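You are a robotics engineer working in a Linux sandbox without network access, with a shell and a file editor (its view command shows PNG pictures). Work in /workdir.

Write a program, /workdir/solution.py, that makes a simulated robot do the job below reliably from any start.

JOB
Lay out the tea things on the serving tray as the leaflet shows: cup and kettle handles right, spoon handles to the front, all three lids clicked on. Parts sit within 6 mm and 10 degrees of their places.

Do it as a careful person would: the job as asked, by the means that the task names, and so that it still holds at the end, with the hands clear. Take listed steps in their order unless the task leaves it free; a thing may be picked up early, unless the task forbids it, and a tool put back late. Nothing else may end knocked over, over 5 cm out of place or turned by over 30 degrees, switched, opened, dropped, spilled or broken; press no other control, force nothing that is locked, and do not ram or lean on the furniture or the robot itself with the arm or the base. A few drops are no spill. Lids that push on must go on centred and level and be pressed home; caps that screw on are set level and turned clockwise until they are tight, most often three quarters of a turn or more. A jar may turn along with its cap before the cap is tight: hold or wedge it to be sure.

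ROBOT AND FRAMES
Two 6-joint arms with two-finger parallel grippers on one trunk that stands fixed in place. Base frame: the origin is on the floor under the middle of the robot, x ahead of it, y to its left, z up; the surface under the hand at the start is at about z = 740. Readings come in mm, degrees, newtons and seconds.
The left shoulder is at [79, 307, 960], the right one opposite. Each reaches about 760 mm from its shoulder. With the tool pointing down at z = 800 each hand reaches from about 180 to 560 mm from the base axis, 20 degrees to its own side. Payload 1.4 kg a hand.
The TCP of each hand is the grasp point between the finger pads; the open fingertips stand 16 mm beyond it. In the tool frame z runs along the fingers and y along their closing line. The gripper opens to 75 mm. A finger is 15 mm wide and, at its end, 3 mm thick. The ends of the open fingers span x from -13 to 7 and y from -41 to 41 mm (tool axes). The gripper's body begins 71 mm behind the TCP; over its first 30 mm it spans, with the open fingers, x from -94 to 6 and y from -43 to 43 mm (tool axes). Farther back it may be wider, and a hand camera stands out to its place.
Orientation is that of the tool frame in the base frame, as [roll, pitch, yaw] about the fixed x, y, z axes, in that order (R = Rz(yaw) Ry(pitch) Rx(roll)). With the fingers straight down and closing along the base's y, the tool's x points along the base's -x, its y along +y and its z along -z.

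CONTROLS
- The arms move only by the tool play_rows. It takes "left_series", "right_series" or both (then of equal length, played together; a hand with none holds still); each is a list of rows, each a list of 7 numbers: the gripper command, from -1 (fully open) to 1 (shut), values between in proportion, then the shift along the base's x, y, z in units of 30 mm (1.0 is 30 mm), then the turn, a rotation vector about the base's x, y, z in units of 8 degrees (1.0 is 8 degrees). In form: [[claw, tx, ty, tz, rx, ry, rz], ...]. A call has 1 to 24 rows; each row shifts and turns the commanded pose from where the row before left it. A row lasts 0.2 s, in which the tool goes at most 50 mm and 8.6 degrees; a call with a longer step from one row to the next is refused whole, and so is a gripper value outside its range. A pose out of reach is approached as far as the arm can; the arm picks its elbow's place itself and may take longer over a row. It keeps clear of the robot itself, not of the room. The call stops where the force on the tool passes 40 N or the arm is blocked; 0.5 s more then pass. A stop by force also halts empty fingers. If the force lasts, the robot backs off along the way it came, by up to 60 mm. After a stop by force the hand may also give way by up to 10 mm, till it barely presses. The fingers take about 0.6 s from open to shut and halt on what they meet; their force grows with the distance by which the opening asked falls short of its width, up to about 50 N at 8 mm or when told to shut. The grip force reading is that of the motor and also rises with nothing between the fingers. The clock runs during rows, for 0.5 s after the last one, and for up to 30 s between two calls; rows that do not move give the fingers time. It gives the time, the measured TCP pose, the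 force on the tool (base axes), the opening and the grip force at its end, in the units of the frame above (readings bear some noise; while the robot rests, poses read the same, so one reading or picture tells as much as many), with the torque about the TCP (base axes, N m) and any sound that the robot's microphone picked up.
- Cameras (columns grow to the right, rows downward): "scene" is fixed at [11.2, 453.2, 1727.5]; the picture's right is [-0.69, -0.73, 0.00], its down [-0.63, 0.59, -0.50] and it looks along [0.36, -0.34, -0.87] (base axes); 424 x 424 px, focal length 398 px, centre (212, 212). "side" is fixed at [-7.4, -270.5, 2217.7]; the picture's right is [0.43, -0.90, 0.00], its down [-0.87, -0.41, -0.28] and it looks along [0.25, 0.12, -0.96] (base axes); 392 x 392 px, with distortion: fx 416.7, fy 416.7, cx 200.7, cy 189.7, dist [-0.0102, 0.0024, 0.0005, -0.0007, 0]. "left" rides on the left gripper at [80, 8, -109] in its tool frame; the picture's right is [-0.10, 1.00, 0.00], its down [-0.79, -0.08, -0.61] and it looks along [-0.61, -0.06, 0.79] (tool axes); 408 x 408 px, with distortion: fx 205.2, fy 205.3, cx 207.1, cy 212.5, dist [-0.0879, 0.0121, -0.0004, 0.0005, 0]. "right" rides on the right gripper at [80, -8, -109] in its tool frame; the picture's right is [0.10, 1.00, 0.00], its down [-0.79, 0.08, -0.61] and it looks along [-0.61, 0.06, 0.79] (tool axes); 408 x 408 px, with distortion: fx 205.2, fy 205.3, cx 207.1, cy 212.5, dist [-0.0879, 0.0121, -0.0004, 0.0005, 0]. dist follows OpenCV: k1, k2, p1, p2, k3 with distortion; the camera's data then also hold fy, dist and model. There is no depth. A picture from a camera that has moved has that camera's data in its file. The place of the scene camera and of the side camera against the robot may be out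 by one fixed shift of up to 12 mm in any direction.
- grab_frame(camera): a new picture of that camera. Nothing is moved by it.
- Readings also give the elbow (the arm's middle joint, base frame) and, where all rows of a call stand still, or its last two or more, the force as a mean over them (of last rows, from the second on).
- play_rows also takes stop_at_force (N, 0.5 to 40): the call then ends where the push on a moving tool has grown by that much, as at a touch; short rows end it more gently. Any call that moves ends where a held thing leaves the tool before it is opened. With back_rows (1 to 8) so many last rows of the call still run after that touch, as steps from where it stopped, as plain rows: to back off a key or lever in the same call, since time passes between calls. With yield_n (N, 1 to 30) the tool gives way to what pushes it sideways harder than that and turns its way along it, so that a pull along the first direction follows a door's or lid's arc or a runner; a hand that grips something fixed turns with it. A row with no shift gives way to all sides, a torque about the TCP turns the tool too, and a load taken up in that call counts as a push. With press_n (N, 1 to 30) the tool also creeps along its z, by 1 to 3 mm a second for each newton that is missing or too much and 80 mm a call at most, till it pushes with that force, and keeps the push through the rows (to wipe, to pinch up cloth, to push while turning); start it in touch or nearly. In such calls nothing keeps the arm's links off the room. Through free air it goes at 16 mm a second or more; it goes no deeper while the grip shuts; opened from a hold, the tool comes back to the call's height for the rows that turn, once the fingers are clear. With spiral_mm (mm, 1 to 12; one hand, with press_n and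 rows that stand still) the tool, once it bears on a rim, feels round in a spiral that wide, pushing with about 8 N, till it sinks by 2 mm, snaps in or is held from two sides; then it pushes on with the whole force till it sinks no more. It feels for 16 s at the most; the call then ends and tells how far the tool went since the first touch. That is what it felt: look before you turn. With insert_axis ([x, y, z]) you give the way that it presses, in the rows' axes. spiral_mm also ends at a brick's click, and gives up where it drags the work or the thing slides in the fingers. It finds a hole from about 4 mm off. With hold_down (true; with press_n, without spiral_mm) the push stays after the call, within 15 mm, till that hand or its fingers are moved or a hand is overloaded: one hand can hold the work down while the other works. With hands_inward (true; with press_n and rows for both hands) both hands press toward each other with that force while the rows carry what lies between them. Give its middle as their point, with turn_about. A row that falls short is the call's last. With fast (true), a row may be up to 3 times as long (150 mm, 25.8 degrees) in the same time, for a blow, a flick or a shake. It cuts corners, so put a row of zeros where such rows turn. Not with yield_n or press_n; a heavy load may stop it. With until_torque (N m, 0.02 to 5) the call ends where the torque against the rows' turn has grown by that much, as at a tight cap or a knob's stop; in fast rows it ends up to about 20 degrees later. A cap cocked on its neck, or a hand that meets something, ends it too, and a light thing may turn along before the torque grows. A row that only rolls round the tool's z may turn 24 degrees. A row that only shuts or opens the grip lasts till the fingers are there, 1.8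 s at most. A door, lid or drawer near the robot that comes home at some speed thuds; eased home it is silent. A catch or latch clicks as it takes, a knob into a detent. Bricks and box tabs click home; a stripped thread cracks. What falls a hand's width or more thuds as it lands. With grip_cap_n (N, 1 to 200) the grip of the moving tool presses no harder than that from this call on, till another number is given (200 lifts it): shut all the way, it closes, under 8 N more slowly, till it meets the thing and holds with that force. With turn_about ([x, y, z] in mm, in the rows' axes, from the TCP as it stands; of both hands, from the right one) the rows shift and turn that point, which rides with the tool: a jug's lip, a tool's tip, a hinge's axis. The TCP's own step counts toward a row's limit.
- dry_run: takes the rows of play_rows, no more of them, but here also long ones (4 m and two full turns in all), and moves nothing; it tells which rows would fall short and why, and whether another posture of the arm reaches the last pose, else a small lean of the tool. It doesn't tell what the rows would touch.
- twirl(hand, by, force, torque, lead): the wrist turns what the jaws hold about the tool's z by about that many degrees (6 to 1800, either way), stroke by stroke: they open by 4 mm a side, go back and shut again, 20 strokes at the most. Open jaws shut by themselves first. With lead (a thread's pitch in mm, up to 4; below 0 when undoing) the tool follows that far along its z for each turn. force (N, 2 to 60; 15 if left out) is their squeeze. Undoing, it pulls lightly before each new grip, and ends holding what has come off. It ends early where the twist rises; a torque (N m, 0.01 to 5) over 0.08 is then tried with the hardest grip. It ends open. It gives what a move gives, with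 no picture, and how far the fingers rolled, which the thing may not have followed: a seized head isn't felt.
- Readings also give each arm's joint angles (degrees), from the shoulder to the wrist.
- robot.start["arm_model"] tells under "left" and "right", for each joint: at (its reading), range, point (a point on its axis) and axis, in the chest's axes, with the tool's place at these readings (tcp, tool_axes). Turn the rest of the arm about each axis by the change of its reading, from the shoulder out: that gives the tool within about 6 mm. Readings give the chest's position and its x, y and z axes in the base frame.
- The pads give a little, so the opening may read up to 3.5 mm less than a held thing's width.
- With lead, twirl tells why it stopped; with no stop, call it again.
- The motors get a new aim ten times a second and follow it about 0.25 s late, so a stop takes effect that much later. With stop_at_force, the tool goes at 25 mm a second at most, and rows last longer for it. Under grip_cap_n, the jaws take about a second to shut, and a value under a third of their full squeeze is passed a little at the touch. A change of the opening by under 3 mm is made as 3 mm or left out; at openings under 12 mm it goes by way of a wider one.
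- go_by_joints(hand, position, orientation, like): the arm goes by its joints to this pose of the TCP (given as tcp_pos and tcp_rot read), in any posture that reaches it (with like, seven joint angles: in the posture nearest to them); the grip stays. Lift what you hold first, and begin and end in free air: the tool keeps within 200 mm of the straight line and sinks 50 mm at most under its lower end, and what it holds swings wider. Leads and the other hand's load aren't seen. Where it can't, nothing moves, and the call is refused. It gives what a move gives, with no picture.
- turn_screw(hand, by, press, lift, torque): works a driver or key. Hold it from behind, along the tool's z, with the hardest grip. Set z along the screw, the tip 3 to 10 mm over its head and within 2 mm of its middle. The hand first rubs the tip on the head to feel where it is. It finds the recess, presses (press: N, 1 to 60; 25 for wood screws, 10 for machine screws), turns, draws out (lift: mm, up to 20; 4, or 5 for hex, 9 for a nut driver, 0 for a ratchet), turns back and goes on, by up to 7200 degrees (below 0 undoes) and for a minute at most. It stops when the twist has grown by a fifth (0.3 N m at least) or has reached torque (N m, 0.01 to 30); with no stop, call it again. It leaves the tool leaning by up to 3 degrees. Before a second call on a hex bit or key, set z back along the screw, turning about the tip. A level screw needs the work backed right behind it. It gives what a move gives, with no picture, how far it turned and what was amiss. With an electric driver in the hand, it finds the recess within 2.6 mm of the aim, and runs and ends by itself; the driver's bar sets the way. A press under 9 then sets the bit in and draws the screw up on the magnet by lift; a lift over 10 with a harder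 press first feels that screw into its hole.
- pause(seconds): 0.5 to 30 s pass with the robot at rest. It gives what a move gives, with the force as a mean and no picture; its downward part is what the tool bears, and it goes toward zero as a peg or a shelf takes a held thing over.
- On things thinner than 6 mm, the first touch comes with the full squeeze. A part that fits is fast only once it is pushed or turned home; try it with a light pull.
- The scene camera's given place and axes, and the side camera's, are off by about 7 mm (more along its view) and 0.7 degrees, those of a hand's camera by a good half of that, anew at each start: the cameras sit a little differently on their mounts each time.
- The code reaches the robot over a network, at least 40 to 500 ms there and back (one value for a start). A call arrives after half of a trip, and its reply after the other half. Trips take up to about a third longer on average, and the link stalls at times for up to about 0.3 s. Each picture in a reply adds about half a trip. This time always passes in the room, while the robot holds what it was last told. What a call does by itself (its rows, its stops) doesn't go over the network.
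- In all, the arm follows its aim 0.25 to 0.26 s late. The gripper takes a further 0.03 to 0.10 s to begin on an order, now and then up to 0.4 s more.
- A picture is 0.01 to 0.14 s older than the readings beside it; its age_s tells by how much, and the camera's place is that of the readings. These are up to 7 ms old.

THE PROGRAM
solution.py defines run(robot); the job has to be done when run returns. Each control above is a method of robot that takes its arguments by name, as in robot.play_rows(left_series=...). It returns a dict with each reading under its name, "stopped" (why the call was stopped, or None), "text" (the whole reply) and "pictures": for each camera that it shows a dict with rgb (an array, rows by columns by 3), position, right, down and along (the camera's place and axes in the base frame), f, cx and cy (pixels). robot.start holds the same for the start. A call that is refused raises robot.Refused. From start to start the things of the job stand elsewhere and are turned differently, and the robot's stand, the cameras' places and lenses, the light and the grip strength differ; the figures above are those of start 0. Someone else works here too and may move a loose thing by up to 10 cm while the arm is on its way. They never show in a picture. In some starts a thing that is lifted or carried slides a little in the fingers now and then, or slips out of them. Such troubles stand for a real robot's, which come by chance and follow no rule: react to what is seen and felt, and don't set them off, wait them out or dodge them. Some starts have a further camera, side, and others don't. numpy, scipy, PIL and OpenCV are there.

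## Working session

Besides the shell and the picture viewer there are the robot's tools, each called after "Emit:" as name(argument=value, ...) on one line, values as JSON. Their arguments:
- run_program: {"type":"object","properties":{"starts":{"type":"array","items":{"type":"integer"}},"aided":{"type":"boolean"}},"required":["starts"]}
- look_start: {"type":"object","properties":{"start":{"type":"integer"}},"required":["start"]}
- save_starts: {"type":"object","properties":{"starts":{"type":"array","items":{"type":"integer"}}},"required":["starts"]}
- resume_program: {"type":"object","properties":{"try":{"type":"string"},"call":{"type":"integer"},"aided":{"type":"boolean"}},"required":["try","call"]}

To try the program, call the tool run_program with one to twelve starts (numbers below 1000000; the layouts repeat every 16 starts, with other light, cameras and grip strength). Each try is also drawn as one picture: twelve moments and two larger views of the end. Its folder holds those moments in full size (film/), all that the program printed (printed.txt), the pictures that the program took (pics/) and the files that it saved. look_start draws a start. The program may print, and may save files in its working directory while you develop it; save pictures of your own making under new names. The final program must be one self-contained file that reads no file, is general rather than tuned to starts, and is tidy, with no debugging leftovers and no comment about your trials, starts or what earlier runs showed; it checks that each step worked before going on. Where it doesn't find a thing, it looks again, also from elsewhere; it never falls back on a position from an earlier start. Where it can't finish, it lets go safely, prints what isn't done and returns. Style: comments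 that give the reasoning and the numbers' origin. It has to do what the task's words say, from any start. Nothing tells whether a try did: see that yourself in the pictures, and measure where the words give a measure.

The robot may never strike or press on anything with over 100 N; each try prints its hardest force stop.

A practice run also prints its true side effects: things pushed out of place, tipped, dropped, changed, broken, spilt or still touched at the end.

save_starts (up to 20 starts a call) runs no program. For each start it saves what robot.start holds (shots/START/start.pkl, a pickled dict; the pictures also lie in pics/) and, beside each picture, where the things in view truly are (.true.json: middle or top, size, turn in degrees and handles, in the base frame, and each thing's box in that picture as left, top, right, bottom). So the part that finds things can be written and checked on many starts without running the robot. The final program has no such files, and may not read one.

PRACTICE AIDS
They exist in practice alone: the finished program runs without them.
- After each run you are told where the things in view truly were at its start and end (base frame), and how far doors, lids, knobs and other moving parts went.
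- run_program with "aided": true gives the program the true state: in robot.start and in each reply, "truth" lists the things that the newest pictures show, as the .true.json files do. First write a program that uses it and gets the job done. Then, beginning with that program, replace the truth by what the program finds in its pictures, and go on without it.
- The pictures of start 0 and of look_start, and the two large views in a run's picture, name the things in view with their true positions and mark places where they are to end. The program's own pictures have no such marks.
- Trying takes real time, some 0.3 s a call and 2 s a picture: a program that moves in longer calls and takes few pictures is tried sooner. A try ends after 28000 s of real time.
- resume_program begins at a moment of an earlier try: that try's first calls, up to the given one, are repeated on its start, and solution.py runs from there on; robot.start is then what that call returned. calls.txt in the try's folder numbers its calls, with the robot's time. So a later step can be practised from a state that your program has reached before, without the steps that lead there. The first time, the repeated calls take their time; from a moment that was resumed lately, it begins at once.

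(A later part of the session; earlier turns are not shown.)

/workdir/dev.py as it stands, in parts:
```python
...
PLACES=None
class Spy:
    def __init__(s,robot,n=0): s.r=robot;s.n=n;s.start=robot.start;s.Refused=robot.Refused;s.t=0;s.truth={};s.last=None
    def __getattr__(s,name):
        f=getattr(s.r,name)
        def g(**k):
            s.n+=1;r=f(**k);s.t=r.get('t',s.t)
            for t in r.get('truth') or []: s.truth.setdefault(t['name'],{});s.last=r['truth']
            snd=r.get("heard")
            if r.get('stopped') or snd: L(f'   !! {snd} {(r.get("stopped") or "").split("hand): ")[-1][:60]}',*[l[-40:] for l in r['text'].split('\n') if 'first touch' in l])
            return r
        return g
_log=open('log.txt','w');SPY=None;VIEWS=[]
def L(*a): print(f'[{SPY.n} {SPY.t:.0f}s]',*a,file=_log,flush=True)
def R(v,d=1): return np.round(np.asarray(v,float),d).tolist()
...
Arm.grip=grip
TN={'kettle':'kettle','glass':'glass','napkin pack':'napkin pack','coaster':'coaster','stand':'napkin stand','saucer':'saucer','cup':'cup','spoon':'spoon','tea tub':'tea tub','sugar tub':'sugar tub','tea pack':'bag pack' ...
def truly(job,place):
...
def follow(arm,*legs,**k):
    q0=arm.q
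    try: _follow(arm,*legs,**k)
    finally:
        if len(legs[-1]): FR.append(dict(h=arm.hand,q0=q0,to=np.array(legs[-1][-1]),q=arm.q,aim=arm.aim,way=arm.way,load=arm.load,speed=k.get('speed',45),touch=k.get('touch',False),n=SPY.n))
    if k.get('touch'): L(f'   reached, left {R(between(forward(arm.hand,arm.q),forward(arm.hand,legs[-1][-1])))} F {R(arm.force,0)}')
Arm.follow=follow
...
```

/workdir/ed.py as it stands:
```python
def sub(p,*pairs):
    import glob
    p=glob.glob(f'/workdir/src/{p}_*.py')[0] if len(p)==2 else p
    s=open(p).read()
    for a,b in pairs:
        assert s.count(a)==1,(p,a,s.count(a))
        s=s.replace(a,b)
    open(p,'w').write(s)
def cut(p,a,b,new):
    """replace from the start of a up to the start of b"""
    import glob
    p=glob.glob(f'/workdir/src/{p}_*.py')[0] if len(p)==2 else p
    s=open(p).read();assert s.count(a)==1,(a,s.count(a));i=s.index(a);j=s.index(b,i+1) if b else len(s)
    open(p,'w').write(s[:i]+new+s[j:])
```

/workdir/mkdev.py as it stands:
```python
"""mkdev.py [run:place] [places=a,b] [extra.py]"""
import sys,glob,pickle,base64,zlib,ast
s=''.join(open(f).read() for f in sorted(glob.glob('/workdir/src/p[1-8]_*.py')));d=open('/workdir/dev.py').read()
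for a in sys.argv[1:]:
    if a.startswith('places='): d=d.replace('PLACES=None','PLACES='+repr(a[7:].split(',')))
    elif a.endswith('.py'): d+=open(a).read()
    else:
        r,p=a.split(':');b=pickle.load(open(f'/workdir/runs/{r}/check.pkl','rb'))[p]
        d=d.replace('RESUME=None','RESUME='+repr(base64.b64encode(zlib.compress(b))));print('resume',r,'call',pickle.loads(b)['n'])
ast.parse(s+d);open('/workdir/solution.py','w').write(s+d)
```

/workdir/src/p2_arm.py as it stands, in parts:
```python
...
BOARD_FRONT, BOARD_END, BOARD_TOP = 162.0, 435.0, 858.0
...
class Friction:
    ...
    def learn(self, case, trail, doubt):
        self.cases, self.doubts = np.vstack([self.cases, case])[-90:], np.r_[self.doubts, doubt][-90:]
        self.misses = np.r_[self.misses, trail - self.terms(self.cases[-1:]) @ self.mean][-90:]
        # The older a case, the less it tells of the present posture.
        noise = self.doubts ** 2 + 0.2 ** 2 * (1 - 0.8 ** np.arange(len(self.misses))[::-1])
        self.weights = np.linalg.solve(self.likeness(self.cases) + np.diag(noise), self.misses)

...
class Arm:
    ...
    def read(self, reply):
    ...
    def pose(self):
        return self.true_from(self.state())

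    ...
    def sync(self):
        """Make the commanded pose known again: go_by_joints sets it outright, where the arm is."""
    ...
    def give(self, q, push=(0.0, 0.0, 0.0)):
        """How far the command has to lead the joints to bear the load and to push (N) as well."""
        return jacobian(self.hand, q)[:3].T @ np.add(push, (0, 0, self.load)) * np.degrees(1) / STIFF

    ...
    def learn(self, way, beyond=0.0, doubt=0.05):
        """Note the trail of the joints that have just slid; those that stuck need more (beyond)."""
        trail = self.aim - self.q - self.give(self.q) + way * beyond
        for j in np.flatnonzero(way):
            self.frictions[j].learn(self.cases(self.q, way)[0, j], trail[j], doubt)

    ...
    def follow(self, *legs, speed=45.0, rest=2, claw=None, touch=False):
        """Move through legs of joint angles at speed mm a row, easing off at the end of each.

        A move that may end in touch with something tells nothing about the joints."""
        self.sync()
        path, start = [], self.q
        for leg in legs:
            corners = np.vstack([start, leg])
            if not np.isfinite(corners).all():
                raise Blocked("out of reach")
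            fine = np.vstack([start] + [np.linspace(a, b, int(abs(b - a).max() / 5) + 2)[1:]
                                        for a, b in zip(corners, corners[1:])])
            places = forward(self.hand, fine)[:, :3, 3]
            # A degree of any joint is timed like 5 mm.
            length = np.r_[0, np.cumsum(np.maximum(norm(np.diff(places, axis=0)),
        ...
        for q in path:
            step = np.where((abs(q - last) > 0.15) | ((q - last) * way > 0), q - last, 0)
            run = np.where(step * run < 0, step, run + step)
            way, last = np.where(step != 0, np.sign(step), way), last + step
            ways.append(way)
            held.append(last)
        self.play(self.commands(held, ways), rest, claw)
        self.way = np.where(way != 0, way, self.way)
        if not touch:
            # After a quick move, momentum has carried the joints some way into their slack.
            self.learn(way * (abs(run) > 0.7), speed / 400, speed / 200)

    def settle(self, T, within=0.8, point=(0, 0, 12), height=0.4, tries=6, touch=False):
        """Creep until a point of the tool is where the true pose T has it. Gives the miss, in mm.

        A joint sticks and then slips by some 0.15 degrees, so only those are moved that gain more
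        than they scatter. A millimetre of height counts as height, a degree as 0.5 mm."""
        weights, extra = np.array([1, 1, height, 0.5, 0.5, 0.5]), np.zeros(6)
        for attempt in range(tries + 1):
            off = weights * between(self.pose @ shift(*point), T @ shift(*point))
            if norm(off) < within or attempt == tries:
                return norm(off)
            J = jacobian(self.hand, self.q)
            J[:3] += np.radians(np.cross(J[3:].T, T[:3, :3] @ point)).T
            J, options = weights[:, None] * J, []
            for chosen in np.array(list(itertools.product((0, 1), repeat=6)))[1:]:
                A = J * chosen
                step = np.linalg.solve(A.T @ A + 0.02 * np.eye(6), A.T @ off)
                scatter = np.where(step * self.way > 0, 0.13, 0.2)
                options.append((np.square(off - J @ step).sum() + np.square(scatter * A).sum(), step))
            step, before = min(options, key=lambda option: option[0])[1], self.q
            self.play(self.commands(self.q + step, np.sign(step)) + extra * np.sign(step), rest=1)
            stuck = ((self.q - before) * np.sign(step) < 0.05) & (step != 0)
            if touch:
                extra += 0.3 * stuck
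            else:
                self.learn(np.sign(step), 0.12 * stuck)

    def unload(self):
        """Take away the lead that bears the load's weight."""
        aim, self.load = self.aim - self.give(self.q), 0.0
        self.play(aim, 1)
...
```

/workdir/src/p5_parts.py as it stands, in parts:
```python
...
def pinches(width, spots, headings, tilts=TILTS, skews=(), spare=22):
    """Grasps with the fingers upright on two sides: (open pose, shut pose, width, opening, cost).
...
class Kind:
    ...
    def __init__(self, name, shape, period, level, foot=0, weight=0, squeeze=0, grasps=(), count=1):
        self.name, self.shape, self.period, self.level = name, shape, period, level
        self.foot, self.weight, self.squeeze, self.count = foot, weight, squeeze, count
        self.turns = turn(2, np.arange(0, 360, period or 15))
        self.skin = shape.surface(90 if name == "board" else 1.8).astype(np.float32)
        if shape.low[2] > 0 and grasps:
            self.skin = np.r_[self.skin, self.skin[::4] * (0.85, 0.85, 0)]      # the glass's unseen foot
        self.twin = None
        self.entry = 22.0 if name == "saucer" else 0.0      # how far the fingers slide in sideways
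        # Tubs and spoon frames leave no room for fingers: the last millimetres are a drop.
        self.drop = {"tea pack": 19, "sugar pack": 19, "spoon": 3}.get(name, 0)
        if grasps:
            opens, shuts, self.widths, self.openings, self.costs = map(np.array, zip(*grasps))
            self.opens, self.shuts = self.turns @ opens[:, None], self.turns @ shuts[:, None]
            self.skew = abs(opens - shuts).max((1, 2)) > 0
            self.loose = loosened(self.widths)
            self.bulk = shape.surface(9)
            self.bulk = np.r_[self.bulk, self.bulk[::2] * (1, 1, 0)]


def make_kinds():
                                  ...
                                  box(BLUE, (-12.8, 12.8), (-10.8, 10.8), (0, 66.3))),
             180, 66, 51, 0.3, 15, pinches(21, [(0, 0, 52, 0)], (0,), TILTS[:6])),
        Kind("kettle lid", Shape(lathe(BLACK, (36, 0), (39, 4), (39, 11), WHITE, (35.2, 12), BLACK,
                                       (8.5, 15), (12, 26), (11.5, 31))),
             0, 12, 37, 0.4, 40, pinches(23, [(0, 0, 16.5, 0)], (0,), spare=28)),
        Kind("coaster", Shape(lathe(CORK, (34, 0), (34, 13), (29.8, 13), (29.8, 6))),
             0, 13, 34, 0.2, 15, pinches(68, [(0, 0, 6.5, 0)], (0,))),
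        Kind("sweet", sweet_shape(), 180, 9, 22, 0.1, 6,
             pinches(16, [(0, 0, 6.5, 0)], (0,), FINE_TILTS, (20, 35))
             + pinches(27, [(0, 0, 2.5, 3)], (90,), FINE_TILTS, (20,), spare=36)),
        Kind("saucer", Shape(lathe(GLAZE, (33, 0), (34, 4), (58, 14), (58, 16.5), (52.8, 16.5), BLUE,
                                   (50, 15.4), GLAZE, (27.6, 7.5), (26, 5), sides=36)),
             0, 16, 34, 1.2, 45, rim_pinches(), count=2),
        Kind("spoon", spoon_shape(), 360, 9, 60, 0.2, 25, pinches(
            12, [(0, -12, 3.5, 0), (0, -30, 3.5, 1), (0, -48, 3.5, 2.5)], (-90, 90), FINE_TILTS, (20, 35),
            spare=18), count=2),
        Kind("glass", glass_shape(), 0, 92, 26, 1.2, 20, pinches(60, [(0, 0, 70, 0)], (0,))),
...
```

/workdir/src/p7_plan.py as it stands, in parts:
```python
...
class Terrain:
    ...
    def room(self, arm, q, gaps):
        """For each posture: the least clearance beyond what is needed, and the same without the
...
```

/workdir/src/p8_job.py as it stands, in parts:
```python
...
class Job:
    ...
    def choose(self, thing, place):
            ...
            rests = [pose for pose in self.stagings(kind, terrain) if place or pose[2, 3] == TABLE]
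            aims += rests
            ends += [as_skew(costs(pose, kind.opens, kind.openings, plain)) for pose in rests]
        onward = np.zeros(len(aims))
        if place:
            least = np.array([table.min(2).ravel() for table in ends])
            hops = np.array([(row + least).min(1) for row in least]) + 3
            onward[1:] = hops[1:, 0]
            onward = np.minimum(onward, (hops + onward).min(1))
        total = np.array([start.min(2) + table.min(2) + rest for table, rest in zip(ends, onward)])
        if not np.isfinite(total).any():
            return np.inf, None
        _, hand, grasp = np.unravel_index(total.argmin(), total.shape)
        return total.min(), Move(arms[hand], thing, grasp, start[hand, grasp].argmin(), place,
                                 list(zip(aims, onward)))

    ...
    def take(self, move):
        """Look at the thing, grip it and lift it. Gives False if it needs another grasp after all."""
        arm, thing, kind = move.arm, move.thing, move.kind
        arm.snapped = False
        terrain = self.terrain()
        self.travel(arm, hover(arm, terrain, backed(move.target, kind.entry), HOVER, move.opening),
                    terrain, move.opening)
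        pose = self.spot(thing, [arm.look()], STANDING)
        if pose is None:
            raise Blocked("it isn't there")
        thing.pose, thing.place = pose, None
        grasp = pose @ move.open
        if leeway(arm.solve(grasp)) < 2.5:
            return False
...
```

```bash
cd /workdir && cat > e7.py <<'E'
from ed import *
sub('p2',('''        if not touch:
            # After a quick move, momentum has carried the joints some way into their slack.
            self.learn(way * (abs(run) > 0.7), speed / 400, speed / 200)
''','''        if touch:
            return
        # More lag than friction explains means that the robot has altered the command.
        self.aim_known &= abs(self.aim - self.give(self.q) - self.q).max() < 5
        if self.aim_known:
            # After a quick move, momentum has carried the joints some way into their slack.
            self.learn(way * (abs(run) > 0.7), speed / 400, speed / 200)
'''),
('''        weights, extra = np.array([1, 1, height, 0.5, 0.5, 0.5]), np.zeros(6)
''','''        self.sync()
        weights, extra = np.array([1, 1, height, 0.5, 0.5, 0.5]), np.zeros(6)
'''))
sub('p8',('''        arm.snapped = False
        terrain = self.terrain()
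''','''        arm.snapped = arm.aim_known = False      # no error of the command outlasts a carry
        terrain = self.terrain()
'''),
('''            onward = np.minimum(onward, (hops + onward).min(1))
''','''            onward = np.minimum(onward, (hops + onward).min(1))
        # Close to its board, the robot refuses some moves that seem to have room.
        onward += [(k >= bool(place)) * max(BOARD_FRONT + 130 - pose[0, 3], 0) / 30 for k, pose in enumerate(aims)]
'''))
sub('p5',('''        # Tubs and spoon frames leave no room for fingers: the last millimetres are a drop.
        self.drop = {"tea pack": 19, "sugar pack": 19, "spoon": 3}.get(name, 0)''','''        # Tubs and narrow frames leave no room for fingers: the last millimetres are a drop.
        self.drop = {"tea pack": 19, "sugar pack": 19, "spoon": 3, "sweet": 3}.get(name, 0)'''),
('pinches(16, [(0, 0, 6.5, 0)]','pinches(16, [(0, 0, 5.5, 0)]'))
E
python3 e7.py && python3 - <<'E'
s=open('/workdir/dev.py').read()
s=s.replace("""            snd=r.get("heard")
""","""            snd=r.get("heard")
            for l in r['text'].split('\\n'):
                key=''.join(c for c in l if c.isalpha())[:40]
                if key not in SEENTXT and not l.startswith(('left_','right_','truth',' ','{','[')): SEENTXT.add(key);L('   TEXT',l[:300])
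""").replace("class Spy:","SEENTXT=set()\nclass Spy:")
s=s.replace("""    if k.get('touch'): L(""","""    if not arm.aim_known: L('   !! resync',R(arm.aim-arm.q),arm.reply['text'][:300].replace('\\n','|'))
    if k.get('touch'): L(""")
s=s.replace("'tray':'tray'}","'tray':'tray','sweet':'toffee'}")
open('/workdir/dev.py','w').write(s)
E
cat smoke.py | head -60
```

```text
"""smoke.py layouts... : whole job on a kinematic robot with perfect sight; random noise exercises the retries (NOISE=1)"""
from lib import *
import os,traceback
NOISE=float(os.environ.get('NOISE',0));rng=np.random.default_rng(int(os.environ.get('SEED',0)))
class F2(Fake):
    def play_rows(s,**k):
        r=Fake.play_rows(s,**k);h='left' if 'left_series' in k else 'right';c=k[h+'_series'][-1][0];m=JOB.move
        g=(1-c)/2*75
        if c>.9 and m: g=m.width-1
        s.r[h+'_finger_gap']=r[h+'_finger_gap']=g;s.calls+=1;return r
    def dry_run(s,**k): return dict(text='every row is in reach')
    calls=0
def fit(bodies,views,others,spread,frame=None,window=None):
    P=bodies[0][1]
    if NOISE and np.array_equal(spread,SET_DOWN) and rng.random()<.3: P=shift(*rng.normal(0,5,2))@P
    return P,.5,100
def likeness(*a): return 1.
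def find(kind,views,middle,*a): return [(1,Thing(kind,stood(*middle,JOB.ground(middle),yaw_of(JOB.move.thing.pose) if JOB.move else 0)))]
import lib;lib.fit=fit;lib.likeness=likeness;lib.find=find
Arm.commands=lambda s,q,way:np.reshape(q,(-1,6))
Arm.learn=lambda *a,**k:None
Arm.state=lambda s,reading=None:(s.q,0*s.q,s.reading if reading is None else reading)
Arm.give=lambda s,q,push=(0,0,0):jacobian(s.hand,q)[:3].T@np.array(push,float)*1e-5
_p=Arm.press
def press(a):
    _p(a);a.snapped=rng.random()>.5*NOISE;return a.snapped
Arm.press=press
EV=[]
def bi(s,m='own way'): Exception.__init__(s,m);EV.append(m[:18])
Blocked.__init__=bi
_t=Job.take
def take(s,m):
    EV.append(1);r=_t(s,m)
    if NOISE and rng.random()<.1: raise Blocked('test')
    return r
Job.take=take
for n in map(int,sys.argv[1:]):
    job,d,V=offline_job(n);job.robot=F2(n);JOB=job
    for h in HANDS: job.arms[h].robot=job.robot
    job.things=[Thing(job.kinds[a],P) for a,P in pickle.load(open(f'v/things{n}.pkl','rb'))];job.tray=job.things[0];job.surveyed=True
    off=job.tray.pose[0,3]-[t for t in d['truth'] if 'tray' in t['name']][0]['centre'][0]
    for t in job.things: t.pose=shift(-off)@t.pose
    for a in job.arms.values(): a.errors=a.errors-off*(np.arange(17)==12)
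    job.park(job.arms['left'],job.terrain());job.park(job.arms['right'],job.terrain());out=[];t0=time.time()
    def lay(place,depth=[0]):
        EV.clear()
        try: Job.lay(job,place)
        except Lost as e: out.append(f'{place} LOST {e} {EV[:4]}');raise
        if EV!=[1]: out.append(f"{place}*{EV.count(1)}"+''.join(f' [{e}]' for e in EV if e!=1))
    job.lay=lay
    try: job.lay_all();job.finish();out.append(f'undone {[p for p in PLAN if not job.filled(p)]}')
    except Exception: print(traceback.format_exc()[-700:])
    print(n,f'{time.time()-t0:.0f}s',job.robot.calls,', '.join(out),flush=True)
```

```bash
cd /workdir && export OMP_NUM_THREADS=1 && (python3 smoke.py 0 2 4 6 8 10 12 14 > v/s0.txt 2>&1 & python3 smoke.py 1 3 5 7 9 11 13 15 > v/s1.txt 2>&1; wait); cat v/s0.txt v/s1.txt | sed 's/left /L/g; s/right /R/g' | cut -c1-220; python3 mkdev.py
```

```text
0 47s 421 tea pack*2, sugar lid*2, Rsaucer*2, Lsaucer*3, Lspoon*2, Rspoon*2, undone []
2 28s 358 Rsaucer*2, Lspoon*2, Rspoon*2, undone []
4 37s 385 tea lid*2, Rsaucer*2, sweet*2, Lspoon*2, Rspoon*2, undone []
6 21s 356 tea lid*2, Lspoon*2, Rspoon*2, undone []
8 29s 356 sugar lid*2, Rsaucer*2, Rspoon*2, undone []
10 30s 401 sugar pack*2, sugar lid*2, tea lid*2, Rsaucer*2, Lsaucer*2, Rspoon*2, undone []
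12 23s 427 stand*2, tea*2, kettle*2, tea pack*2 [out of reach], sugar lid*2, tea lid*2, Lspoon*2, Rspoon*2, undone []
14 30s 378 Rsaucer*3, Lsaucer*2, Rspoon*2, undone []
1 48s 424 sugar lid*2, Rsaucer*3, Lsaucer*3, Lspoon*2, Rspoon*2, undone []
3 51s 438 sugar pack*2, tea pack*2, sugar lid*2, Rsaucer*3, Lsaucer*3, Rspoon*2, undone []
5 42s 418 kettle*2, sugar pack*2, Rsaucer*3, Lsaucer*3, Rspoon*2, undone []
7 27s 386 sugar*2, tea lid*2, Rsaucer*2, Lspoon*2, Rspoon*2, undone []
9 23s 382 sugar lid*2, tea lid*2, Rsaucer*2, Lspoon*2, Rspoon*2, undone []
11 28s 381 Rsaucer*3, Lspoon*2, Rspoon*2, undone []
13 27s 393 sugar lid*2, Rsaucer*3, Lspoon*2, Rspoon*2, undone []
15 27s 370 tea pack*2, Rsaucer*2, Lspoon*2, Rspoon*2, undone []
```

Emit:
run_program(starts=[96,97,98,99,100,101,102,103,104,105,106,107], aided=true)

```text
start 96: the program ran to its end; ended at 1614 s after 840 calls; force stops 0; side effects: none; picture: runs/038_start96/film.png
truly, at the start (base frame, mm): serving tray middle [318.0, 43.0, 749.0], turned -92.0 degrees; small guest kettle middle [434.0, 428.0, 810.0], turned -85.0 degrees; small fluted glass middle [259.0, 469.0, 790.0], turned -85.0 degrees; banded napkin pack middle [284.0, 360.0, 777.0], turned 5.0 degrees; rimmed cork coaster middle [397.0, -573.0, 746.0], turned -120.0 degrees; round napkin stand middle [696.0, -489.0, 768.0], turned -65.0 degrees; blue-rimmed saucer middle [222.0, -326.0, 748.0], turned -87.0 degrees; blue-banded cup middle [371.0, -247.0, 771.0], turned -170.0 degrees; black-handled spoon middle [530.0, 4.0, 745.0], turned 16.0 degrees; blue-rimmed saucer middle [237.0, -500.0, 748.0], turned -70.0 degrees; blue-banded cup middle [355.0, -354.0, 771.0], turned -172.0 degrees; black-handled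 spoon middle [587.0, -22.0, 745.0], turned -3.0 degrees; pink tea tub middle [516.0, -266.0, 760.0], turned -93.0 degrees; tea bag pack middle [719.0, -348.0, 757.0], turned 26.0 degrees; pink sugar tub middle [463.0, -342.0, 760.0], turned -100.0 degrees; sugar sachet pack middle [551.0, -172.0, 757.0], turned 165.0 degrees
truly, at the end (base frame, mm): serving tray middle [316.0, 40.0, 749.0], turned -91.0 degrees; small guest kettle middle [389.0, -114.0, 812.0], turned -92.0 degrees; small fluted glass middle [213.0, -121.0, 798.0], turned -40.0 degrees; banded napkin pack middle [410.0, 197.0, 787.0], turned -90.0 degrees; rimmed cork coaster middle [213.0, -119.0, 752.0], turned 31.0 degrees; round napkin stand middle [409.0, 197.0, 774.0], turned 90.0 degrees; blue-rimmed saucer middle [240.0, 24.0, 754.0], turned -86.0 degrees; blue-banded cup middle [238.0, 10.0, 782.0], turned -91.0 degrees; black-handled spoon middle [241.0, 106.0, 751.0], turned -91.0 degrees; blue-rimmed saucer middle [241.0, 189.0, 754.0], turned 4.0 degrees; blue-banded cup middle [242.0, 178.0, 782.0], turned -92.0 degrees; black-handled spoon middle [235.0, -59.0, 751.0], turned -91.0 degrees; pink tea tub middle [406.0, 104.0, 766.0], turned -92.0 degrees; tea bag pack middle [405.0, 105.0, 767.0], turned 89.0 degrees; pink sugar tub middle [402.0, 23.0, 766.0], turned -90.0 degrees; sugar sachet pack middle [401.0, 24.0, 767.0], turned 89.0 degrees
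undone []
cpu 82

start 97: the program ran to its end; ended at 1701 s after 863 calls; force stops 0; side effects: none; picture: runs/038_start97/film.png
truly, at the start (base frame, mm): serving tray middle [314.0, 40.0, 749.0], turned -94.0 degrees; small guest kettle middle [431.0, 469.0, 810.0], turned -85.0 degrees; small fluted glass middle [256.0, 509.0, 790.0], turned -85.0 degrees; banded napkin pack middle [282.0, 401.0, 777.0], turned 5.0 degrees; rimmed cork coaster middle [372.0, -513.0, 746.0], turned -16.0 degrees; round napkin stand middle [743.0, -384.0, 768.0], turned 135.0 degrees; blue-rimmed saucer middle [213.0, -304.0, 748.0], turned -82.0 degrees; blue-banded cup middle [356.0, -265.0, 771.0], turned -160.0 degrees; black-handled spoon middle [530.0, -42.0, 745.0], turned 6.0 degrees; blue-rimmed saucer middle [208.0, -453.0, 748.0], turned -85.0 degrees; blue-banded cup middle [370.0, -371.0, 771.0], turned 170.0 degrees; black-handled spoon middle [587.0, -33.0, 745.0], turned -3.0 degrees; pink tea tub middle [611.0, -286.0, 760.0], turned 111.0 degrees; tea bag pack middle [615.0, -168.0, 757.0], turned -132.0 degrees; pink sugar tub middle [478.0, -295.0, 760.0], turned -91.0 degrees; sugar sachet pack middle [745.0, -191.0, 757.0], turned 84.0 degrees
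truly, at the end (base frame, mm): serving tray middle [312.0, 38.0, 749.0], turned -94.0 degrees; small guest kettle middle [377.0, -121.0, 812.0], turned -96.0 degrees; small fluted glass middle [203.0, -116.0, 798.0], turned -44.0 degrees; banded napkin pack middle [409.0, 189.0, 787.0], turned -90.0 degrees; rimmed cork coaster middle [204.0, -117.0, 752.0], turned 100.0 degrees; round napkin stand middle [410.0, 189.0, 774.0], turned -89.0 degrees; blue-rimmed saucer middle [246.0, 192.0, 754.0], turned -6.0 degrees; blue-banded cup middle [235.0, 12.0, 782.0], turned -99.0 degrees; black-handled spoon middle [240.0, 108.0, 751.0], turned -94.0 degrees; blue-rimmed saucer middle [234.0, 25.0, 754.0], turned -83.0 degrees; blue-banded cup middle [243.0, 180.0, 782.0], turned -94.0 degrees; black-handled spoon middle [227.0, -58.0, 751.0], turned -94.0 degrees; pink tea tub middle [403.0, 97.0, 766.0], turned 86.0 degrees; tea bag pack middle [402.0, 96.0, 767.0], turned -94.0 degrees; pink sugar tub middle [399.0, 19.0, 766.0], turned -94.0 degrees; sugar sachet pack middle [396.0, 18.0, 767.0], turned 85.0 degrees
undone []
cpu 86

start 98: the program ran to its end; ended at 1365 s after 873 calls; force stops 0; side effects: none; picture: runs/038_start98/film.png
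truly, at the start (base frame, mm): serving tray middle [375.0, 58.0, 749.0], turned -93.0 degrees; small guest kettle middle [474.0, 465.0, 810.0], turned -95.0 degrees; small fluted glass middle [310.0, 538.0, 790.0], turned -95.0 degrees; banded napkin pack middle [315.0, 427.0, 777.0], turned -5.0 degrees; rimmed cork coaster middle [398.0, -533.0, 746.0], turned -71.0 degrees; round napkin stand middle [731.0, -436.0, 768.0], turned -34.0 degrees; blue-rimmed saucer middle [276.0, -279.0, 748.0], turned -86.0 degrees; blue-banded cup middle [411.0, -236.0, 771.0], turned -179.0 degrees; black-handled spoon middle [582.0, -46.0, 745.0], turned -10.0 degrees; blue-rimmed saucer middle [264.0, -461.0, 748.0], turned 87.0 degrees; blue-banded cup middle [427.0, -394.0, 771.0], turned 63.0 degrees; black-handled spoon middle [644.0, 2.0, 745.0], turned -5.0 degrees; pink tea tub middle [581.0, -260.0, 760.0], turned -88.0 degrees; tea bag pack middle [605.0, -163.0, 757.0], turned -34.0 degrees; pink sugar tub middle [535.0, -342.0, 760.0], turned -83.0 degrees; sugar sachet pack middle [758.0, -295.0, 757.0], turned -71.0 degrees
truly, at the end (base frame, mm): serving tray middle [375.0, 58.0, 749.0], turned -93.0 degrees; small guest kettle middle [441.0, -102.0, 812.0], turned -94.0 degrees; small fluted glass middle [269.0, -103.0, 798.0], turned 111.0 degrees; banded napkin pack middle [473.0, 212.0, 787.0], turned -92.0 degrees; rimmed cork coaster middle [269.0, -102.0, 752.0], turned 93.0 degrees; round napkin stand middle [471.0, 212.0, 774.0], turned 87.0 degrees; blue-rimmed saucer middle [300.0, 42.0, 754.0], turned -75.0 degrees; blue-banded cup middle [298.0, 28.0, 782.0], turned -92.0 degrees; black-handled spoon middle [300.0, 124.0, 751.0], turned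 -93.0 degrees; blue-rimmed saucer middle [307.0, 210.0, 754.0], turned 129.0 degrees; blue-banded cup middle [305.0, 198.0, 782.0], turned -93.0 degrees; black-handled spoon middle [295.0, -40.0, 751.0], turned -94.0 degrees; pink tea tub middle [466.0, 119.0, 766.0], turned -91.0 degrees; tea bag pack middle [464.0, 119.0, 767.0], turned -92.0 degrees; pink sugar tub middle [464.0, 40.0, 766.0], turned -93.0 degrees; sugar sachet pack middle [463.0, 40.0, 767.0], turned -93.0 degrees
undone []
cpu 78

start 99: the program ran to its end; ended at 1235 s after 768 calls; force stops 0; side effects: none; picture: runs/038_start99/film.png
truly, at the start (base frame, mm): serving tray middle [302.0, 45.0, 749.0], turned -90.0 degrees; small guest kettle middle [458.0, 501.0, 810.0], turned -81.0 degrees; small fluted glass middle [281.0, 530.0, 790.0], turned -81.0 degrees; banded napkin pack middle [314.0, 423.0, 777.0], turned 9.0 degrees; rimmed cork coaster middle [377.0, -518.0, 746.0], turned 113.0 degrees; round napkin stand middle [635.0, -523.0, 768.0], turned -14.0 degrees; blue-rimmed saucer middle [209.0, -308.0, 748.0], turned -85.0 degrees; blue-banded cup middle [354.0, -266.0, 771.0], turned -150.0 degrees; black-handled spoon middle [518.0, 47.0, 745.0], turned 1.0 degrees; blue-rimmed saucer middle [200.0, -512.0, 748.0], turned -178.0 degrees; blue-banded cup middle [367.0, -404.0, 771.0], turned 175.0 degrees; black-handled spoon middle [566.0, 29.0, 745.0], turned 0.0 degrees; pink tea tub middle [480.0, -283.0, 760.0], turned -92.0 degrees; tea bag pack middle [778.0, -351.0, 757.0], turned 6.0 degrees; pink sugar tub middle [555.0, -168.0, 760.0], turned 6.0 degrees; sugar sachet pack middle [715.0, -249.0, 757.0], turned 158.0 degrees
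truly, at the end (base frame, mm): serving tray middle [299.0, 43.0, 749.0], turned -90.0 degrees; small guest kettle middle [371.0, -110.0, 812.0], turned -89.0 degrees; small fluted glass middle [203.0, -119.0, 798.0], turned -33.0 degrees; banded napkin pack middle [383.0, 204.0, 787.0], turned -90.0 degrees; rimmed cork coaster middle [202.0, -121.0, 752.0], turned -120.0 degrees; round napkin stand middle [385.0, 201.0, 774.0], turned 90.0 degrees; blue-rimmed saucer middle [223.0, 190.0, 754.0], turned -72.0 degrees; blue-banded cup middle [221.0, 11.0, 782.0], turned -94.0 degrees; black-handled spoon middle [223.0, 106.0, 751.0], turned -90.0 degrees; blue-rimmed saucer middle [225.0, 25.0, 754.0], turned 175.0 degrees; blue-banded cup middle [225.0, 180.0, 782.0], turned -93.0 degrees; black-handled spoon middle [222.0, -58.0, 751.0], turned -90.0 degrees; pink tea tub middle [388.0, 108.0, 766.0], turned -89.0 degrees; tea bag pack middle [386.0, 108.0, 767.0], turned 90.0 degrees; pink sugar tub middle [388.0, 29.0, 766.0], turned -89.0 degrees; sugar sachet pack middle [386.0, 30.0, 767.0], turned -89.0 degrees
undone []
cpu 82

start 100: the program ran to its end; ended at 1187 s after 777 calls; force stops 0; side effects: none; picture: runs/038_start100/film.png
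truly, at the start (base frame, mm): serving tray middle [332.0, 54.0, 749.0], turned -91.0 degrees; small guest kettle middle [496.0, 500.0, 810.0], turned -69.0 degrees; small fluted glass middle [317.0, 493.0, 790.0], turned -69.0 degrees; banded napkin pack middle [370.0, 395.0, 777.0], turned 21.0 degrees; rimmed cork coaster middle [290.0, -576.0, 746.0], turned -131.0 degrees; round napkin stand middle [618.0, -517.0, 768.0], turned -176.0 degrees; blue-rimmed saucer middle [196.0, -305.0, 748.0], turned -90.0 degrees; blue-banded cup middle [359.0, -252.0, 771.0], turned -154.0 degrees; black-handled spoon middle [532.0, -46.0, 745.0], turned 0.0 degrees; blue-rimmed saucer middle [204.0, -450.0, 748.0], turned -84.0 degrees; blue-banded cup middle [370.0, -365.0, 771.0], turned 176.0 degrees; black-handled spoon middle [580.0, -40.0, 745.0], turned -5.0 degrees; pink tea tub middle [567.0, -216.0, 760.0], turned -86.0 degrees; tea bag pack middle [633.0, -383.0, 757.0], turned 61.0 degrees; pink sugar tub middle [533.0, -307.0, 760.0], turned 69.0 degrees; sugar sachet pack middle [676.0, -277.0, 757.0], turned 61.0 degrees
truly, at the end (base frame, mm): serving tray middle [331.0, 53.0, 749.0], turned -90.0 degrees; small guest kettle middle [401.0, -99.0, 812.0], turned -90.0 degrees; small fluted glass middle [233.0, -109.0, 798.0], turned 6.0 degrees; banded napkin pack middle [421.0, 210.0, 787.0], turned -90.0 degrees; rimmed cork coaster middle [230.0, -110.0, 752.0], turned 19.0 degrees; round napkin stand middle [421.0, 209.0, 774.0], turned -91.0 degrees; blue-rimmed saucer middle [255.0, 34.0, 754.0], turned -64.0 degrees; blue-banded cup middle [255.0, 22.0, 782.0], turned -91.0 degrees; black-handled spoon middle [253.0, 118.0, 751.0], turned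 -90.0 degrees; blue-rimmed saucer middle [256.0, 201.0, 754.0], turned -39.0 degrees; blue-banded cup middle [256.0, 190.0, 782.0], turned -90.0 degrees; black-handled spoon middle [254.0, -46.0, 751.0], turned -91.0 degrees; pink tea tub middle [422.0, 118.0, 766.0], turned -91.0 degrees; tea bag pack middle [419.0, 117.0, 767.0], turned 90.0 degrees; pink sugar tub middle [421.0, 40.0, 766.0], turned 90.0 degrees; sugar sachet pack middle [418.0, 40.0, 767.0], turned 90.0 degrees
undone []
cpu 77

start 101: the program ran to its end; ended at 1238 s after 779 calls; force stops 0; side effects: none; picture: runs/038_start101/film.png
truly, at the start (base frame, mm): serving tray middle [318.0, 32.0, 749.0], turned -91.0 degrees; small guest kettle middle [521.0, 465.0, 810.0], turned -96.0 degrees; small fluted glass middle [358.0, 540.0, 790.0], turned -96.0 degrees; banded napkin pack middle [361.0, 429.0, 777.0], turned -6.0 degrees; rimmed cork coaster middle [379.0, -521.0, 746.0], turned 129.0 degrees; round napkin stand middle [641.0, -540.0, 768.0], turned -137.0 degrees; blue-rimmed saucer middle [219.0, -276.0, 748.0], turned -93.0 degrees; blue-banded cup middle [359.0, -260.0, 771.0], turned -131.0 degrees; black-handled spoon middle [528.0, -81.0, 745.0], turned 2.0 degrees; blue-rimmed saucer middle [233.0, -534.0, 748.0], turned 11.0 degrees; blue-banded cup middle [313.0, -400.0, 771.0], turned -171.0 degrees; black-handled spoon middle [590.0, -70.0, 745.0], turned -3.0 degrees; pink tea tub middle [532.0, -252.0, 760.0], turned -96.0 degrees; tea bag pack middle [630.0, -228.0, 757.0], turned 74.0 degrees; pink sugar tub middle [536.0, -337.0, 760.0], turned -77.0 degrees; sugar sachet pack middle [677.0, -314.0, 757.0], turned 156.0 degrees
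truly, at the end (base frame, mm): serving tray middle [318.0, 32.0, 749.0], turned -91.0 degrees; small guest kettle middle [393.0, -122.0, 812.0], turned -88.0 degrees; small fluted glass middle [219.0, -128.0, 798.0], turned 174.0 degrees; banded napkin pack middle [410.0, 190.0, 787.0], turned -90.0 degrees; rimmed cork coaster middle [217.0, -131.0, 752.0], turned 112.0 degrees; round napkin stand middle [409.0, 191.0, 774.0], turned -91.0 degrees; blue-rimmed saucer middle [244.0, 183.0, 754.0], turned -104.0 degrees; blue-banded cup middle [240.0, 3.0, 782.0], turned -92.0 degrees; black-handled spoon middle [240.0, 96.0, 751.0], turned -90.0 degrees; blue-rimmed saucer middle [241.0, 12.0, 754.0], turned 8.0 degrees; blue-banded cup middle [244.0, 166.0, 782.0], turned -91.0 degrees; black-handled spoon middle [240.0, -67.0, 751.0], turned -91.0 degrees; pink tea tub middle [408.0, 96.0, 766.0], turned -92.0 degrees; tea bag pack middle [404.0, 94.0, 767.0], turned 88.0 degrees; pink sugar tub middle [407.0, 18.0, 766.0], turned -91.0 degrees; sugar sachet pack middle [406.0, 17.0, 767.0], turned -90.0 degrees
undone []
cpu 77

start 102: the program ran to its end; ended at 1389 s after 898 calls; force stops 0; side effects: none; picture: runs/038_start102/film.png
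truly, at the start (base frame, mm): serving tray middle [389.0, 66.0, 749.0], turned -90.0 degrees; small guest kettle middle [460.0, 452.0, 810.0], turned -91.0 degrees; small fluted glass middle [291.0, 513.0, 790.0], turned -91.0 degrees; banded napkin pack middle [304.0, 403.0, 777.0], turned -1.0 degrees; rimmed cork coaster middle [414.0, -524.0, 746.0], turned 156.0 degrees; round napkin stand middle [666.0, -486.0, 768.0], turned 42.0 degrees; blue-rimmed saucer middle [255.0, -272.0, 748.0], turned -99.0 degrees; blue-banded cup middle [412.0, -263.0, 771.0], turned -153.0 degrees; black-handled spoon middle [587.0, -39.0, 745.0], turned 7.0 degrees; blue-rimmed saucer middle [263.0, -487.0, 748.0], turned -105.0 degrees; blue-banded cup middle [418.0, -361.0, 771.0], turned -173.0 degrees; black-handled spoon middle [634.0, -46.0, 745.0], turned 0.0 degrees; pink tea tub middle [560.0, -233.0, 760.0], turned -92.0 degrees; tea bag pack middle [662.0, -203.0, 757.0], turned 43.0 degrees; pink sugar tub middle [577.0, -321.0, 760.0], turned -62.0 degrees; sugar sachet pack middle [711.0, -290.0, 757.0], turned -123.0 degrees
truly, at the end (base frame, mm): serving tray middle [390.0, 66.0, 749.0], turned -89.0 degrees; small guest kettle middle [463.0, -92.0, 812.0], turned -90.0 degrees; small fluted glass middle [296.0, -99.0, 798.0], turned -32.0 degrees; banded napkin pack middle [479.0, 225.0, 787.0], turned -91.0 degrees; rimmed cork coaster middle [294.0, -99.0, 752.0], turned -9.0 degrees; round napkin stand middle [477.0, 224.0, 774.0], turned 89.0 degrees; blue-rimmed saucer middle [312.0, 212.0, 754.0], turned -129.0 degrees; blue-banded cup middle [311.0, 202.0, 782.0], turned -89.0 degrees; black-handled spoon middle [312.0, 128.0, 751.0], turned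 -89.0 degrees; blue-rimmed saucer middle [313.0, 47.0, 754.0], turned -59.0 degrees; blue-banded cup middle [312.0, 34.0, 782.0], turned -89.0 degrees; black-handled spoon middle [312.0, -36.0, 751.0], turned -90.0 degrees; pink tea tub middle [478.0, 133.0, 766.0], turned -89.0 degrees; tea bag pack middle [477.0, 132.0, 767.0], turned 92.0 degrees; pink sugar tub middle [480.0, 54.0, 766.0], turned -89.0 degrees; sugar sachet pack middle [478.0, 54.0, 767.0], turned -89.0 degrees
undone []
cpu 76

start 103: the program ran to its end; ended at 1146 s after 711 calls; force stops 0; side effects: none; picture: runs/038_start103/film.png
truly, at the start (base frame, mm): serving tray middle [359.0, 32.0, 749.0], turned -91.0 degrees; small guest kettle middle [465.0, 423.0, 810.0], turned -93.0 degrees; small fluted glass middle [298.0, 489.0, 790.0], turned -93.0 degrees; banded napkin pack middle [307.0, 378.0, 777.0], turned -3.0 degrees; rimmed cork coaster middle [407.0, -479.0, 746.0], turned -89.0 degrees; round napkin stand middle [746.0, -439.0, 768.0], turned 134.0 degrees; blue-rimmed saucer middle [266.0, -296.0, 748.0], turned -79.0 degrees; blue-banded cup middle [401.0, -243.0, 771.0], turned 179.0 degrees; black-handled spoon middle [564.0, -33.0, 745.0], turned -22.0 degrees; blue-rimmed saucer middle [287.0, -493.0, 748.0], turned 88.0 degrees; blue-banded cup middle [405.0, -369.0, 771.0], turned 174.0 degrees; black-handled spoon middle [639.0, -25.0, 745.0], turned 4.0 degrees; pink tea tub middle [532.0, -277.0, 760.0], turned -95.0 degrees; tea bag pack middle [693.0, -184.0, 757.0], turned -91.0 degrees; pink sugar tub middle [810.0, -211.0, 760.0], turned -76.0 degrees; sugar sachet pack middle [581.0, -157.0, 757.0], turned -13.0 degrees
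truly, at the end (base frame, mm): serving tray middle [359.0, 32.0, 749.0], turned -91.0 degrees; small guest kettle middle [433.0, -120.0, 812.0], turned -92.0 degrees; small fluted glass middle [259.0, -132.0, 798.0], turned 118.0 degrees; banded napkin pack middle [445.0, 189.0, 787.0], turned -89.0 degrees; rimmed cork coaster middle [258.0, -131.0, 752.0], turned 89.0 degrees; round napkin stand middle [446.0, 187.0, 774.0], turned -89.0 degrees; blue-rimmed saucer middle [283.0, 179.0, 754.0], turned -94.0 degrees; blue-banded cup middle [285.0, -1.0, 782.0], turned -90.0 degrees; black-handled spoon middle [280.0, 97.0, 751.0], turned -91.0 degrees; blue-rimmed saucer middle [284.0, 15.0, 754.0], turned 121.0 degrees; blue-banded cup middle [285.0, 168.0, 782.0], turned -88.0 degrees; black-handled spoon middle [280.0, -70.0, 751.0], turned -91.0 degrees; pink tea tub middle [445.0, 96.0, 766.0], turned -90.0 degrees; tea bag pack middle [444.0, 97.0, 767.0], turned -90.0 degrees; pink sugar tub middle [446.0, 18.0, 766.0], turned 90.0 degrees; sugar sachet pack middle [444.0, 17.0, 767.0], turned -91.0 degrees
undone []
cpu 65

start 104: the program ran to its end; ended at 1336 s after 825 calls; force stops 0; side effects: none; picture: runs/038_start104/film.png
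truly, at the start (base frame, mm): serving tray middle [334.0, -10.0, 749.0], turned -91.0 degrees; small guest kettle middle [421.0, 396.0, 810.0], turned -85.0 degrees; small fluted glass middle [247.0, 440.0, 790.0], turned -85.0 degrees; banded napkin pack middle [271.0, 331.0, 777.0], turned 5.0 degrees; rimmed cork coaster middle [367.0, -568.0, 746.0], turned 38.0 degrees; round napkin stand middle [730.0, -564.0, 768.0], turned 22.0 degrees; blue-rimmed saucer middle [203.0, -326.0, 748.0], turned -85.0 degrees; blue-banded cup middle [354.0, -316.0, 771.0], turned -150.0 degrees; black-handled spoon middle [542.0, -91.0, 745.0], turned 3.0 degrees; blue-rimmed saucer middle [225.0, -499.0, 748.0], turned -99.0 degrees; blue-banded cup middle [361.0, -417.0, 771.0], turned 157.0 degrees; black-handled spoon middle [591.0, -118.0, 745.0], turned 0.0 degrees; pink tea tub middle [595.0, -423.0, 760.0], turned 175.0 degrees; tea bag pack middle [679.0, -344.0, 757.0], turned -97.0 degrees; pink sugar tub middle [493.0, -351.0, 760.0], turned 41.0 degrees; sugar sachet pack middle [559.0, -249.0, 757.0], turned -115.0 degrees
truly, at the end (base frame, mm): serving tray middle [333.0, -8.0, 749.0], turned -91.0 degrees; small guest kettle middle [407.0, -160.0, 812.0], turned -91.0 degrees; small fluted glass middle [235.0, -168.0, 798.0], turned 109.0 degrees; banded napkin pack middle [422.0, 152.0, 787.0], turned -91.0 degrees; rimmed cork coaster middle [232.0, -169.0, 752.0], turned 113.0 degrees; round napkin stand middle [422.0, 152.0, 774.0], turned 89.0 degrees; blue-rimmed saucer middle [258.0, -26.0, 754.0], turned -75.0 degrees; blue-banded cup middle [256.0, -40.0, 782.0], turned -91.0 degrees; black-handled spoon middle [257.0, 58.0, 751.0], turned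 -91.0 degrees; blue-rimmed saucer middle [258.0, 139.0, 754.0], turned -37.0 degrees; blue-banded cup middle [257.0, 126.0, 782.0], turned -90.0 degrees; black-handled spoon middle [252.0, -111.0, 751.0], turned -91.0 degrees; pink tea tub middle [422.0, 57.0, 766.0], turned -90.0 degrees; tea bag pack middle [420.0, 57.0, 767.0], turned -90.0 degrees; pink sugar tub middle [419.0, -24.0, 766.0], turned 89.0 degrees; sugar sachet pack middle [420.0, -27.0, 767.0], turned -90.0 degrees
undone []
cpu 76

start 105: the program ran to its end; ended at 1636 s after 886 calls; force stops 0; side effects: none; picture: runs/038_start105/film.png
truly, at the start (base frame, mm): serving tray middle [375.0, 79.0, 749.0], turned -90.0 degrees; small guest kettle middle [451.0, 543.0, 810.0], turned -74.0 degrees; small fluted glass middle [272.0, 549.0, 790.0], turned -74.0 degrees; banded napkin pack middle [318.0, 448.0, 777.0], turned 16.0 degrees; rimmed cork coaster middle [418.0, -520.0, 746.0], turned 164.0 degrees; round napkin stand middle [665.0, -464.0, 768.0], turned -177.0 degrees; blue-rimmed saucer middle [270.0, -245.0, 748.0], turned -80.0 degrees; blue-banded cup middle [404.0, -216.0, 771.0], turned -150.0 degrees; black-handled spoon middle [590.0, -7.0, 745.0], turned 2.0 degrees; blue-rimmed saucer middle [273.0, -389.0, 748.0], turned -95.0 degrees; blue-banded cup middle [403.0, -364.0, 771.0], turned 6.0 degrees; black-handled spoon middle [641.0, 18.0, 745.0], turned -2.0 degrees; pink tea tub middle [516.0, -185.0, 760.0], turned -92.0 degrees; tea bag pack middle [659.0, -140.0, 757.0], turned 109.0 degrees; pink sugar tub middle [531.0, -275.0, 760.0], turned 10.0 degrees; sugar sachet pack middle [633.0, -306.0, 757.0], turned -72.0 degrees
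truly, at the end (base frame, mm): serving tray middle [376.0, 79.0, 749.0], turned -90.0 degrees; small guest kettle middle [451.0, -75.0, 812.0], turned -92.0 degrees; small fluted glass middle [281.0, -82.0, 802.0], turned 150.0 degrees; banded napkin pack middle [467.0, 237.0, 787.0], turned -92.0 degrees; rimmed cork coaster middle [278.0, -83.0, 752.0], turned -168.0 degrees; round napkin stand middle [466.0, 235.0, 774.0], turned -91.0 degrees; blue-rimmed saucer middle [300.0, 62.0, 754.0], turned -68.0 degrees; blue-banded cup middle [301.0, 216.0, 782.0], turned -92.0 degrees; black-handled spoon middle [299.0, 145.0, 751.0], turned -90.0 degrees; blue-rimmed saucer middle [301.0, 226.0, 754.0], turned -88.0 degrees; blue-banded cup middle [298.0, 49.0, 782.0], turned -92.0 degrees; black-handled spoon middle [298.0, -23.0, 751.0], turned -91.0 degrees; pink tea tub middle [466.0, 144.0, 766.0], turned -91.0 degrees; tea bag pack middle [462.0, 144.0, 767.0], turned 91.0 degrees; pink sugar tub middle [465.0, 66.0, 766.0], turned 90.0 degrees; sugar sachet pack middle [463.0, 66.0, 767.0], turned -90.0 degrees
undone []
cpu 75

start 106: the program ran to its end; ended at 1578 s after 893 calls; force stops 1, the hardest at 40 N; side effects: none; picture: runs/038_start106/film.png
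truly, at the start (base frame, mm): serving tray middle [311.0, -6.0, 749.0], turned -85.0 degrees; small guest kettle middle [509.0, 419.0, 810.0], turned -92.0 degrees; small fluted glass middle [341.0, 482.0, 790.0], turned -92.0 degrees; banded napkin pack middle [352.0, 372.0, 777.0], turned -2.0 degrees; rimmed cork coaster middle [370.0, -595.0, 746.0], turned -124.0 degrees; round napkin stand middle [704.0, -554.0, 768.0], turned -10.0 degrees; blue-rimmed saucer middle [221.0, -330.0, 748.0], turned -84.0 degrees; blue-banded cup middle [354.0, -316.0, 771.0], turned -150.0 degrees; black-handled spoon middle [523.0, -128.0, 745.0], turned -11.0 degrees; blue-rimmed saucer middle [220.0, -531.0, 748.0], turned -108.0 degrees; blue-banded cup middle [359.0, -454.0, 771.0], turned 162.0 degrees; black-handled spoon middle [592.0, -53.0, 745.0], turned 8.0 degrees; pink tea tub middle [553.0, -237.0, 760.0], turned 98.0 degrees; tea bag pack middle [525.0, -359.0, 757.0], turned 84.0 degrees; pink sugar tub middle [738.0, -266.0, 760.0], turned -105.0 degrees; sugar sachet pack middle [708.0, -426.0, 757.0], turned 18.0 degrees
truly, at the end (base frame, mm): serving tray middle [311.0, -6.0, 749.0], turned -85.0 degrees; small guest kettle middle [398.0, -150.0, 812.0], turned -85.0 degrees; small fluted glass middle [225.0, -175.0, 798.0], turned 78.0 degrees; banded napkin pack middle [383.0, 159.0, 787.0], turned -88.0 degrees; rimmed cork coaster middle [225.0, -178.0, 752.0], turned 31.0 degrees; round napkin stand middle [384.0, 159.0, 774.0], turned 92.0 degrees; blue-rimmed saucer middle [237.0, -31.0, 754.0], turned -88.0 degrees; blue-banded cup middle [224.0, 123.0, 782.0], turned -85.0 degrees; black-handled spoon middle [229.0, 52.0, 751.0], turned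 -86.0 degrees; blue-rimmed saucer middle [222.0, 134.0, 754.0], turned -12.0 degrees; blue-banded cup middle [238.0, -42.0, 782.0], turned -85.0 degrees; black-handled spoon middle [241.0, -113.0, 751.0], turned -85.0 degrees; pink tea tub middle [396.0, 67.0, 766.0], turned 95.0 degrees; tea bag pack middle [394.0, 67.0, 767.0], turned 95.0 degrees; pink sugar tub middle [401.0, -13.0, 766.0], turned -85.0 degrees; sugar sachet pack middle [400.0, -13.0, 767.0], turned 95.0 degrees
undone []
cpu 85

start 107: the program ran to its end; ended at 1414 s after 879 calls; force stops 0; side effects: none; picture: runs/038_start107/film.png
truly, at the start (base frame, mm): serving tray middle [337.0, 42.0, 749.0], turned -91.0 degrees; small guest kettle middle [439.0, 421.0, 810.0], turned -97.0 degrees; small fluted glass middle [277.0, 498.0, 790.0], turned -97.0 degrees; banded napkin pack middle [279.0, 387.0, 777.0], turned -7.0 degrees; rimmed cork coaster middle [360.0, -490.0, 746.0], turned -163.0 degrees; round napkin stand middle [653.0, -511.0, 768.0], turned 54.0 degrees; blue-rimmed saucer middle [221.0, -262.0, 748.0], turned -99.0 degrees; blue-banded cup middle [353.0, -235.0, 771.0], turned -9.0 degrees; black-handled spoon middle [529.0, 19.0, 745.0], turned 0.0 degrees; blue-rimmed saucer middle [204.0, -420.0, 748.0], turned -97.0 degrees; blue-banded cup middle [361.0, -361.0, 771.0], turned 160.0 degrees; black-handled spoon middle [567.0, -110.0, 745.0], turned 0.0 degrees; pink tea tub middle [701.0, -368.0, 760.0], turned 176.0 degrees; tea bag pack middle [444.0, -235.0, 757.0], turned 175.0 degrees; pink sugar tub middle [539.0, -321.0, 760.0], turned 34.0 degrees; sugar sachet pack middle [685.0, -258.0, 757.0], turned 123.0 degrees
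truly, at the end (base frame, mm): serving tray middle [338.0, 44.0, 749.0], turned -92.0 degrees; small guest kettle middle [407.0, -109.0, 812.0], turned -87.0 degrees; small fluted glass middle [233.0, -118.0, 798.0], turned 82.0 degrees; banded napkin pack middle [427.0, 203.0, 787.0], turned -91.0 degrees; rimmed cork coaster middle [235.0, -118.0, 752.0], turned -46.0 degrees; round napkin stand middle [428.0, 201.0, 774.0], turned 89.0 degrees; blue-rimmed saucer middle [266.0, 197.0, 754.0], turned -128.0 degrees; blue-banded cup middle [264.0, 16.0, 782.0], turned -92.0 degrees; black-handled spoon middle [261.0, 112.0, 751.0], turned -91.0 degrees; blue-rimmed saucer middle [263.0, 29.0, 754.0], turned -110.0 degrees; blue-banded cup middle [265.0, 182.0, 782.0], turned -92.0 degrees; black-handled spoon middle [257.0, -56.0, 751.0], turned -92.0 degrees; pink tea tub middle [426.0, 107.0, 766.0], turned -91.0 degrees; tea bag pack middle [424.0, 108.0, 767.0], turned 88.0 degrees; pink sugar tub middle [425.0, 28.0, 766.0], turned 88.0 degrees; sugar sachet pack middle [423.0, 27.0, 767.0], turned 87.0 degrees
undone []
cpu 75
```

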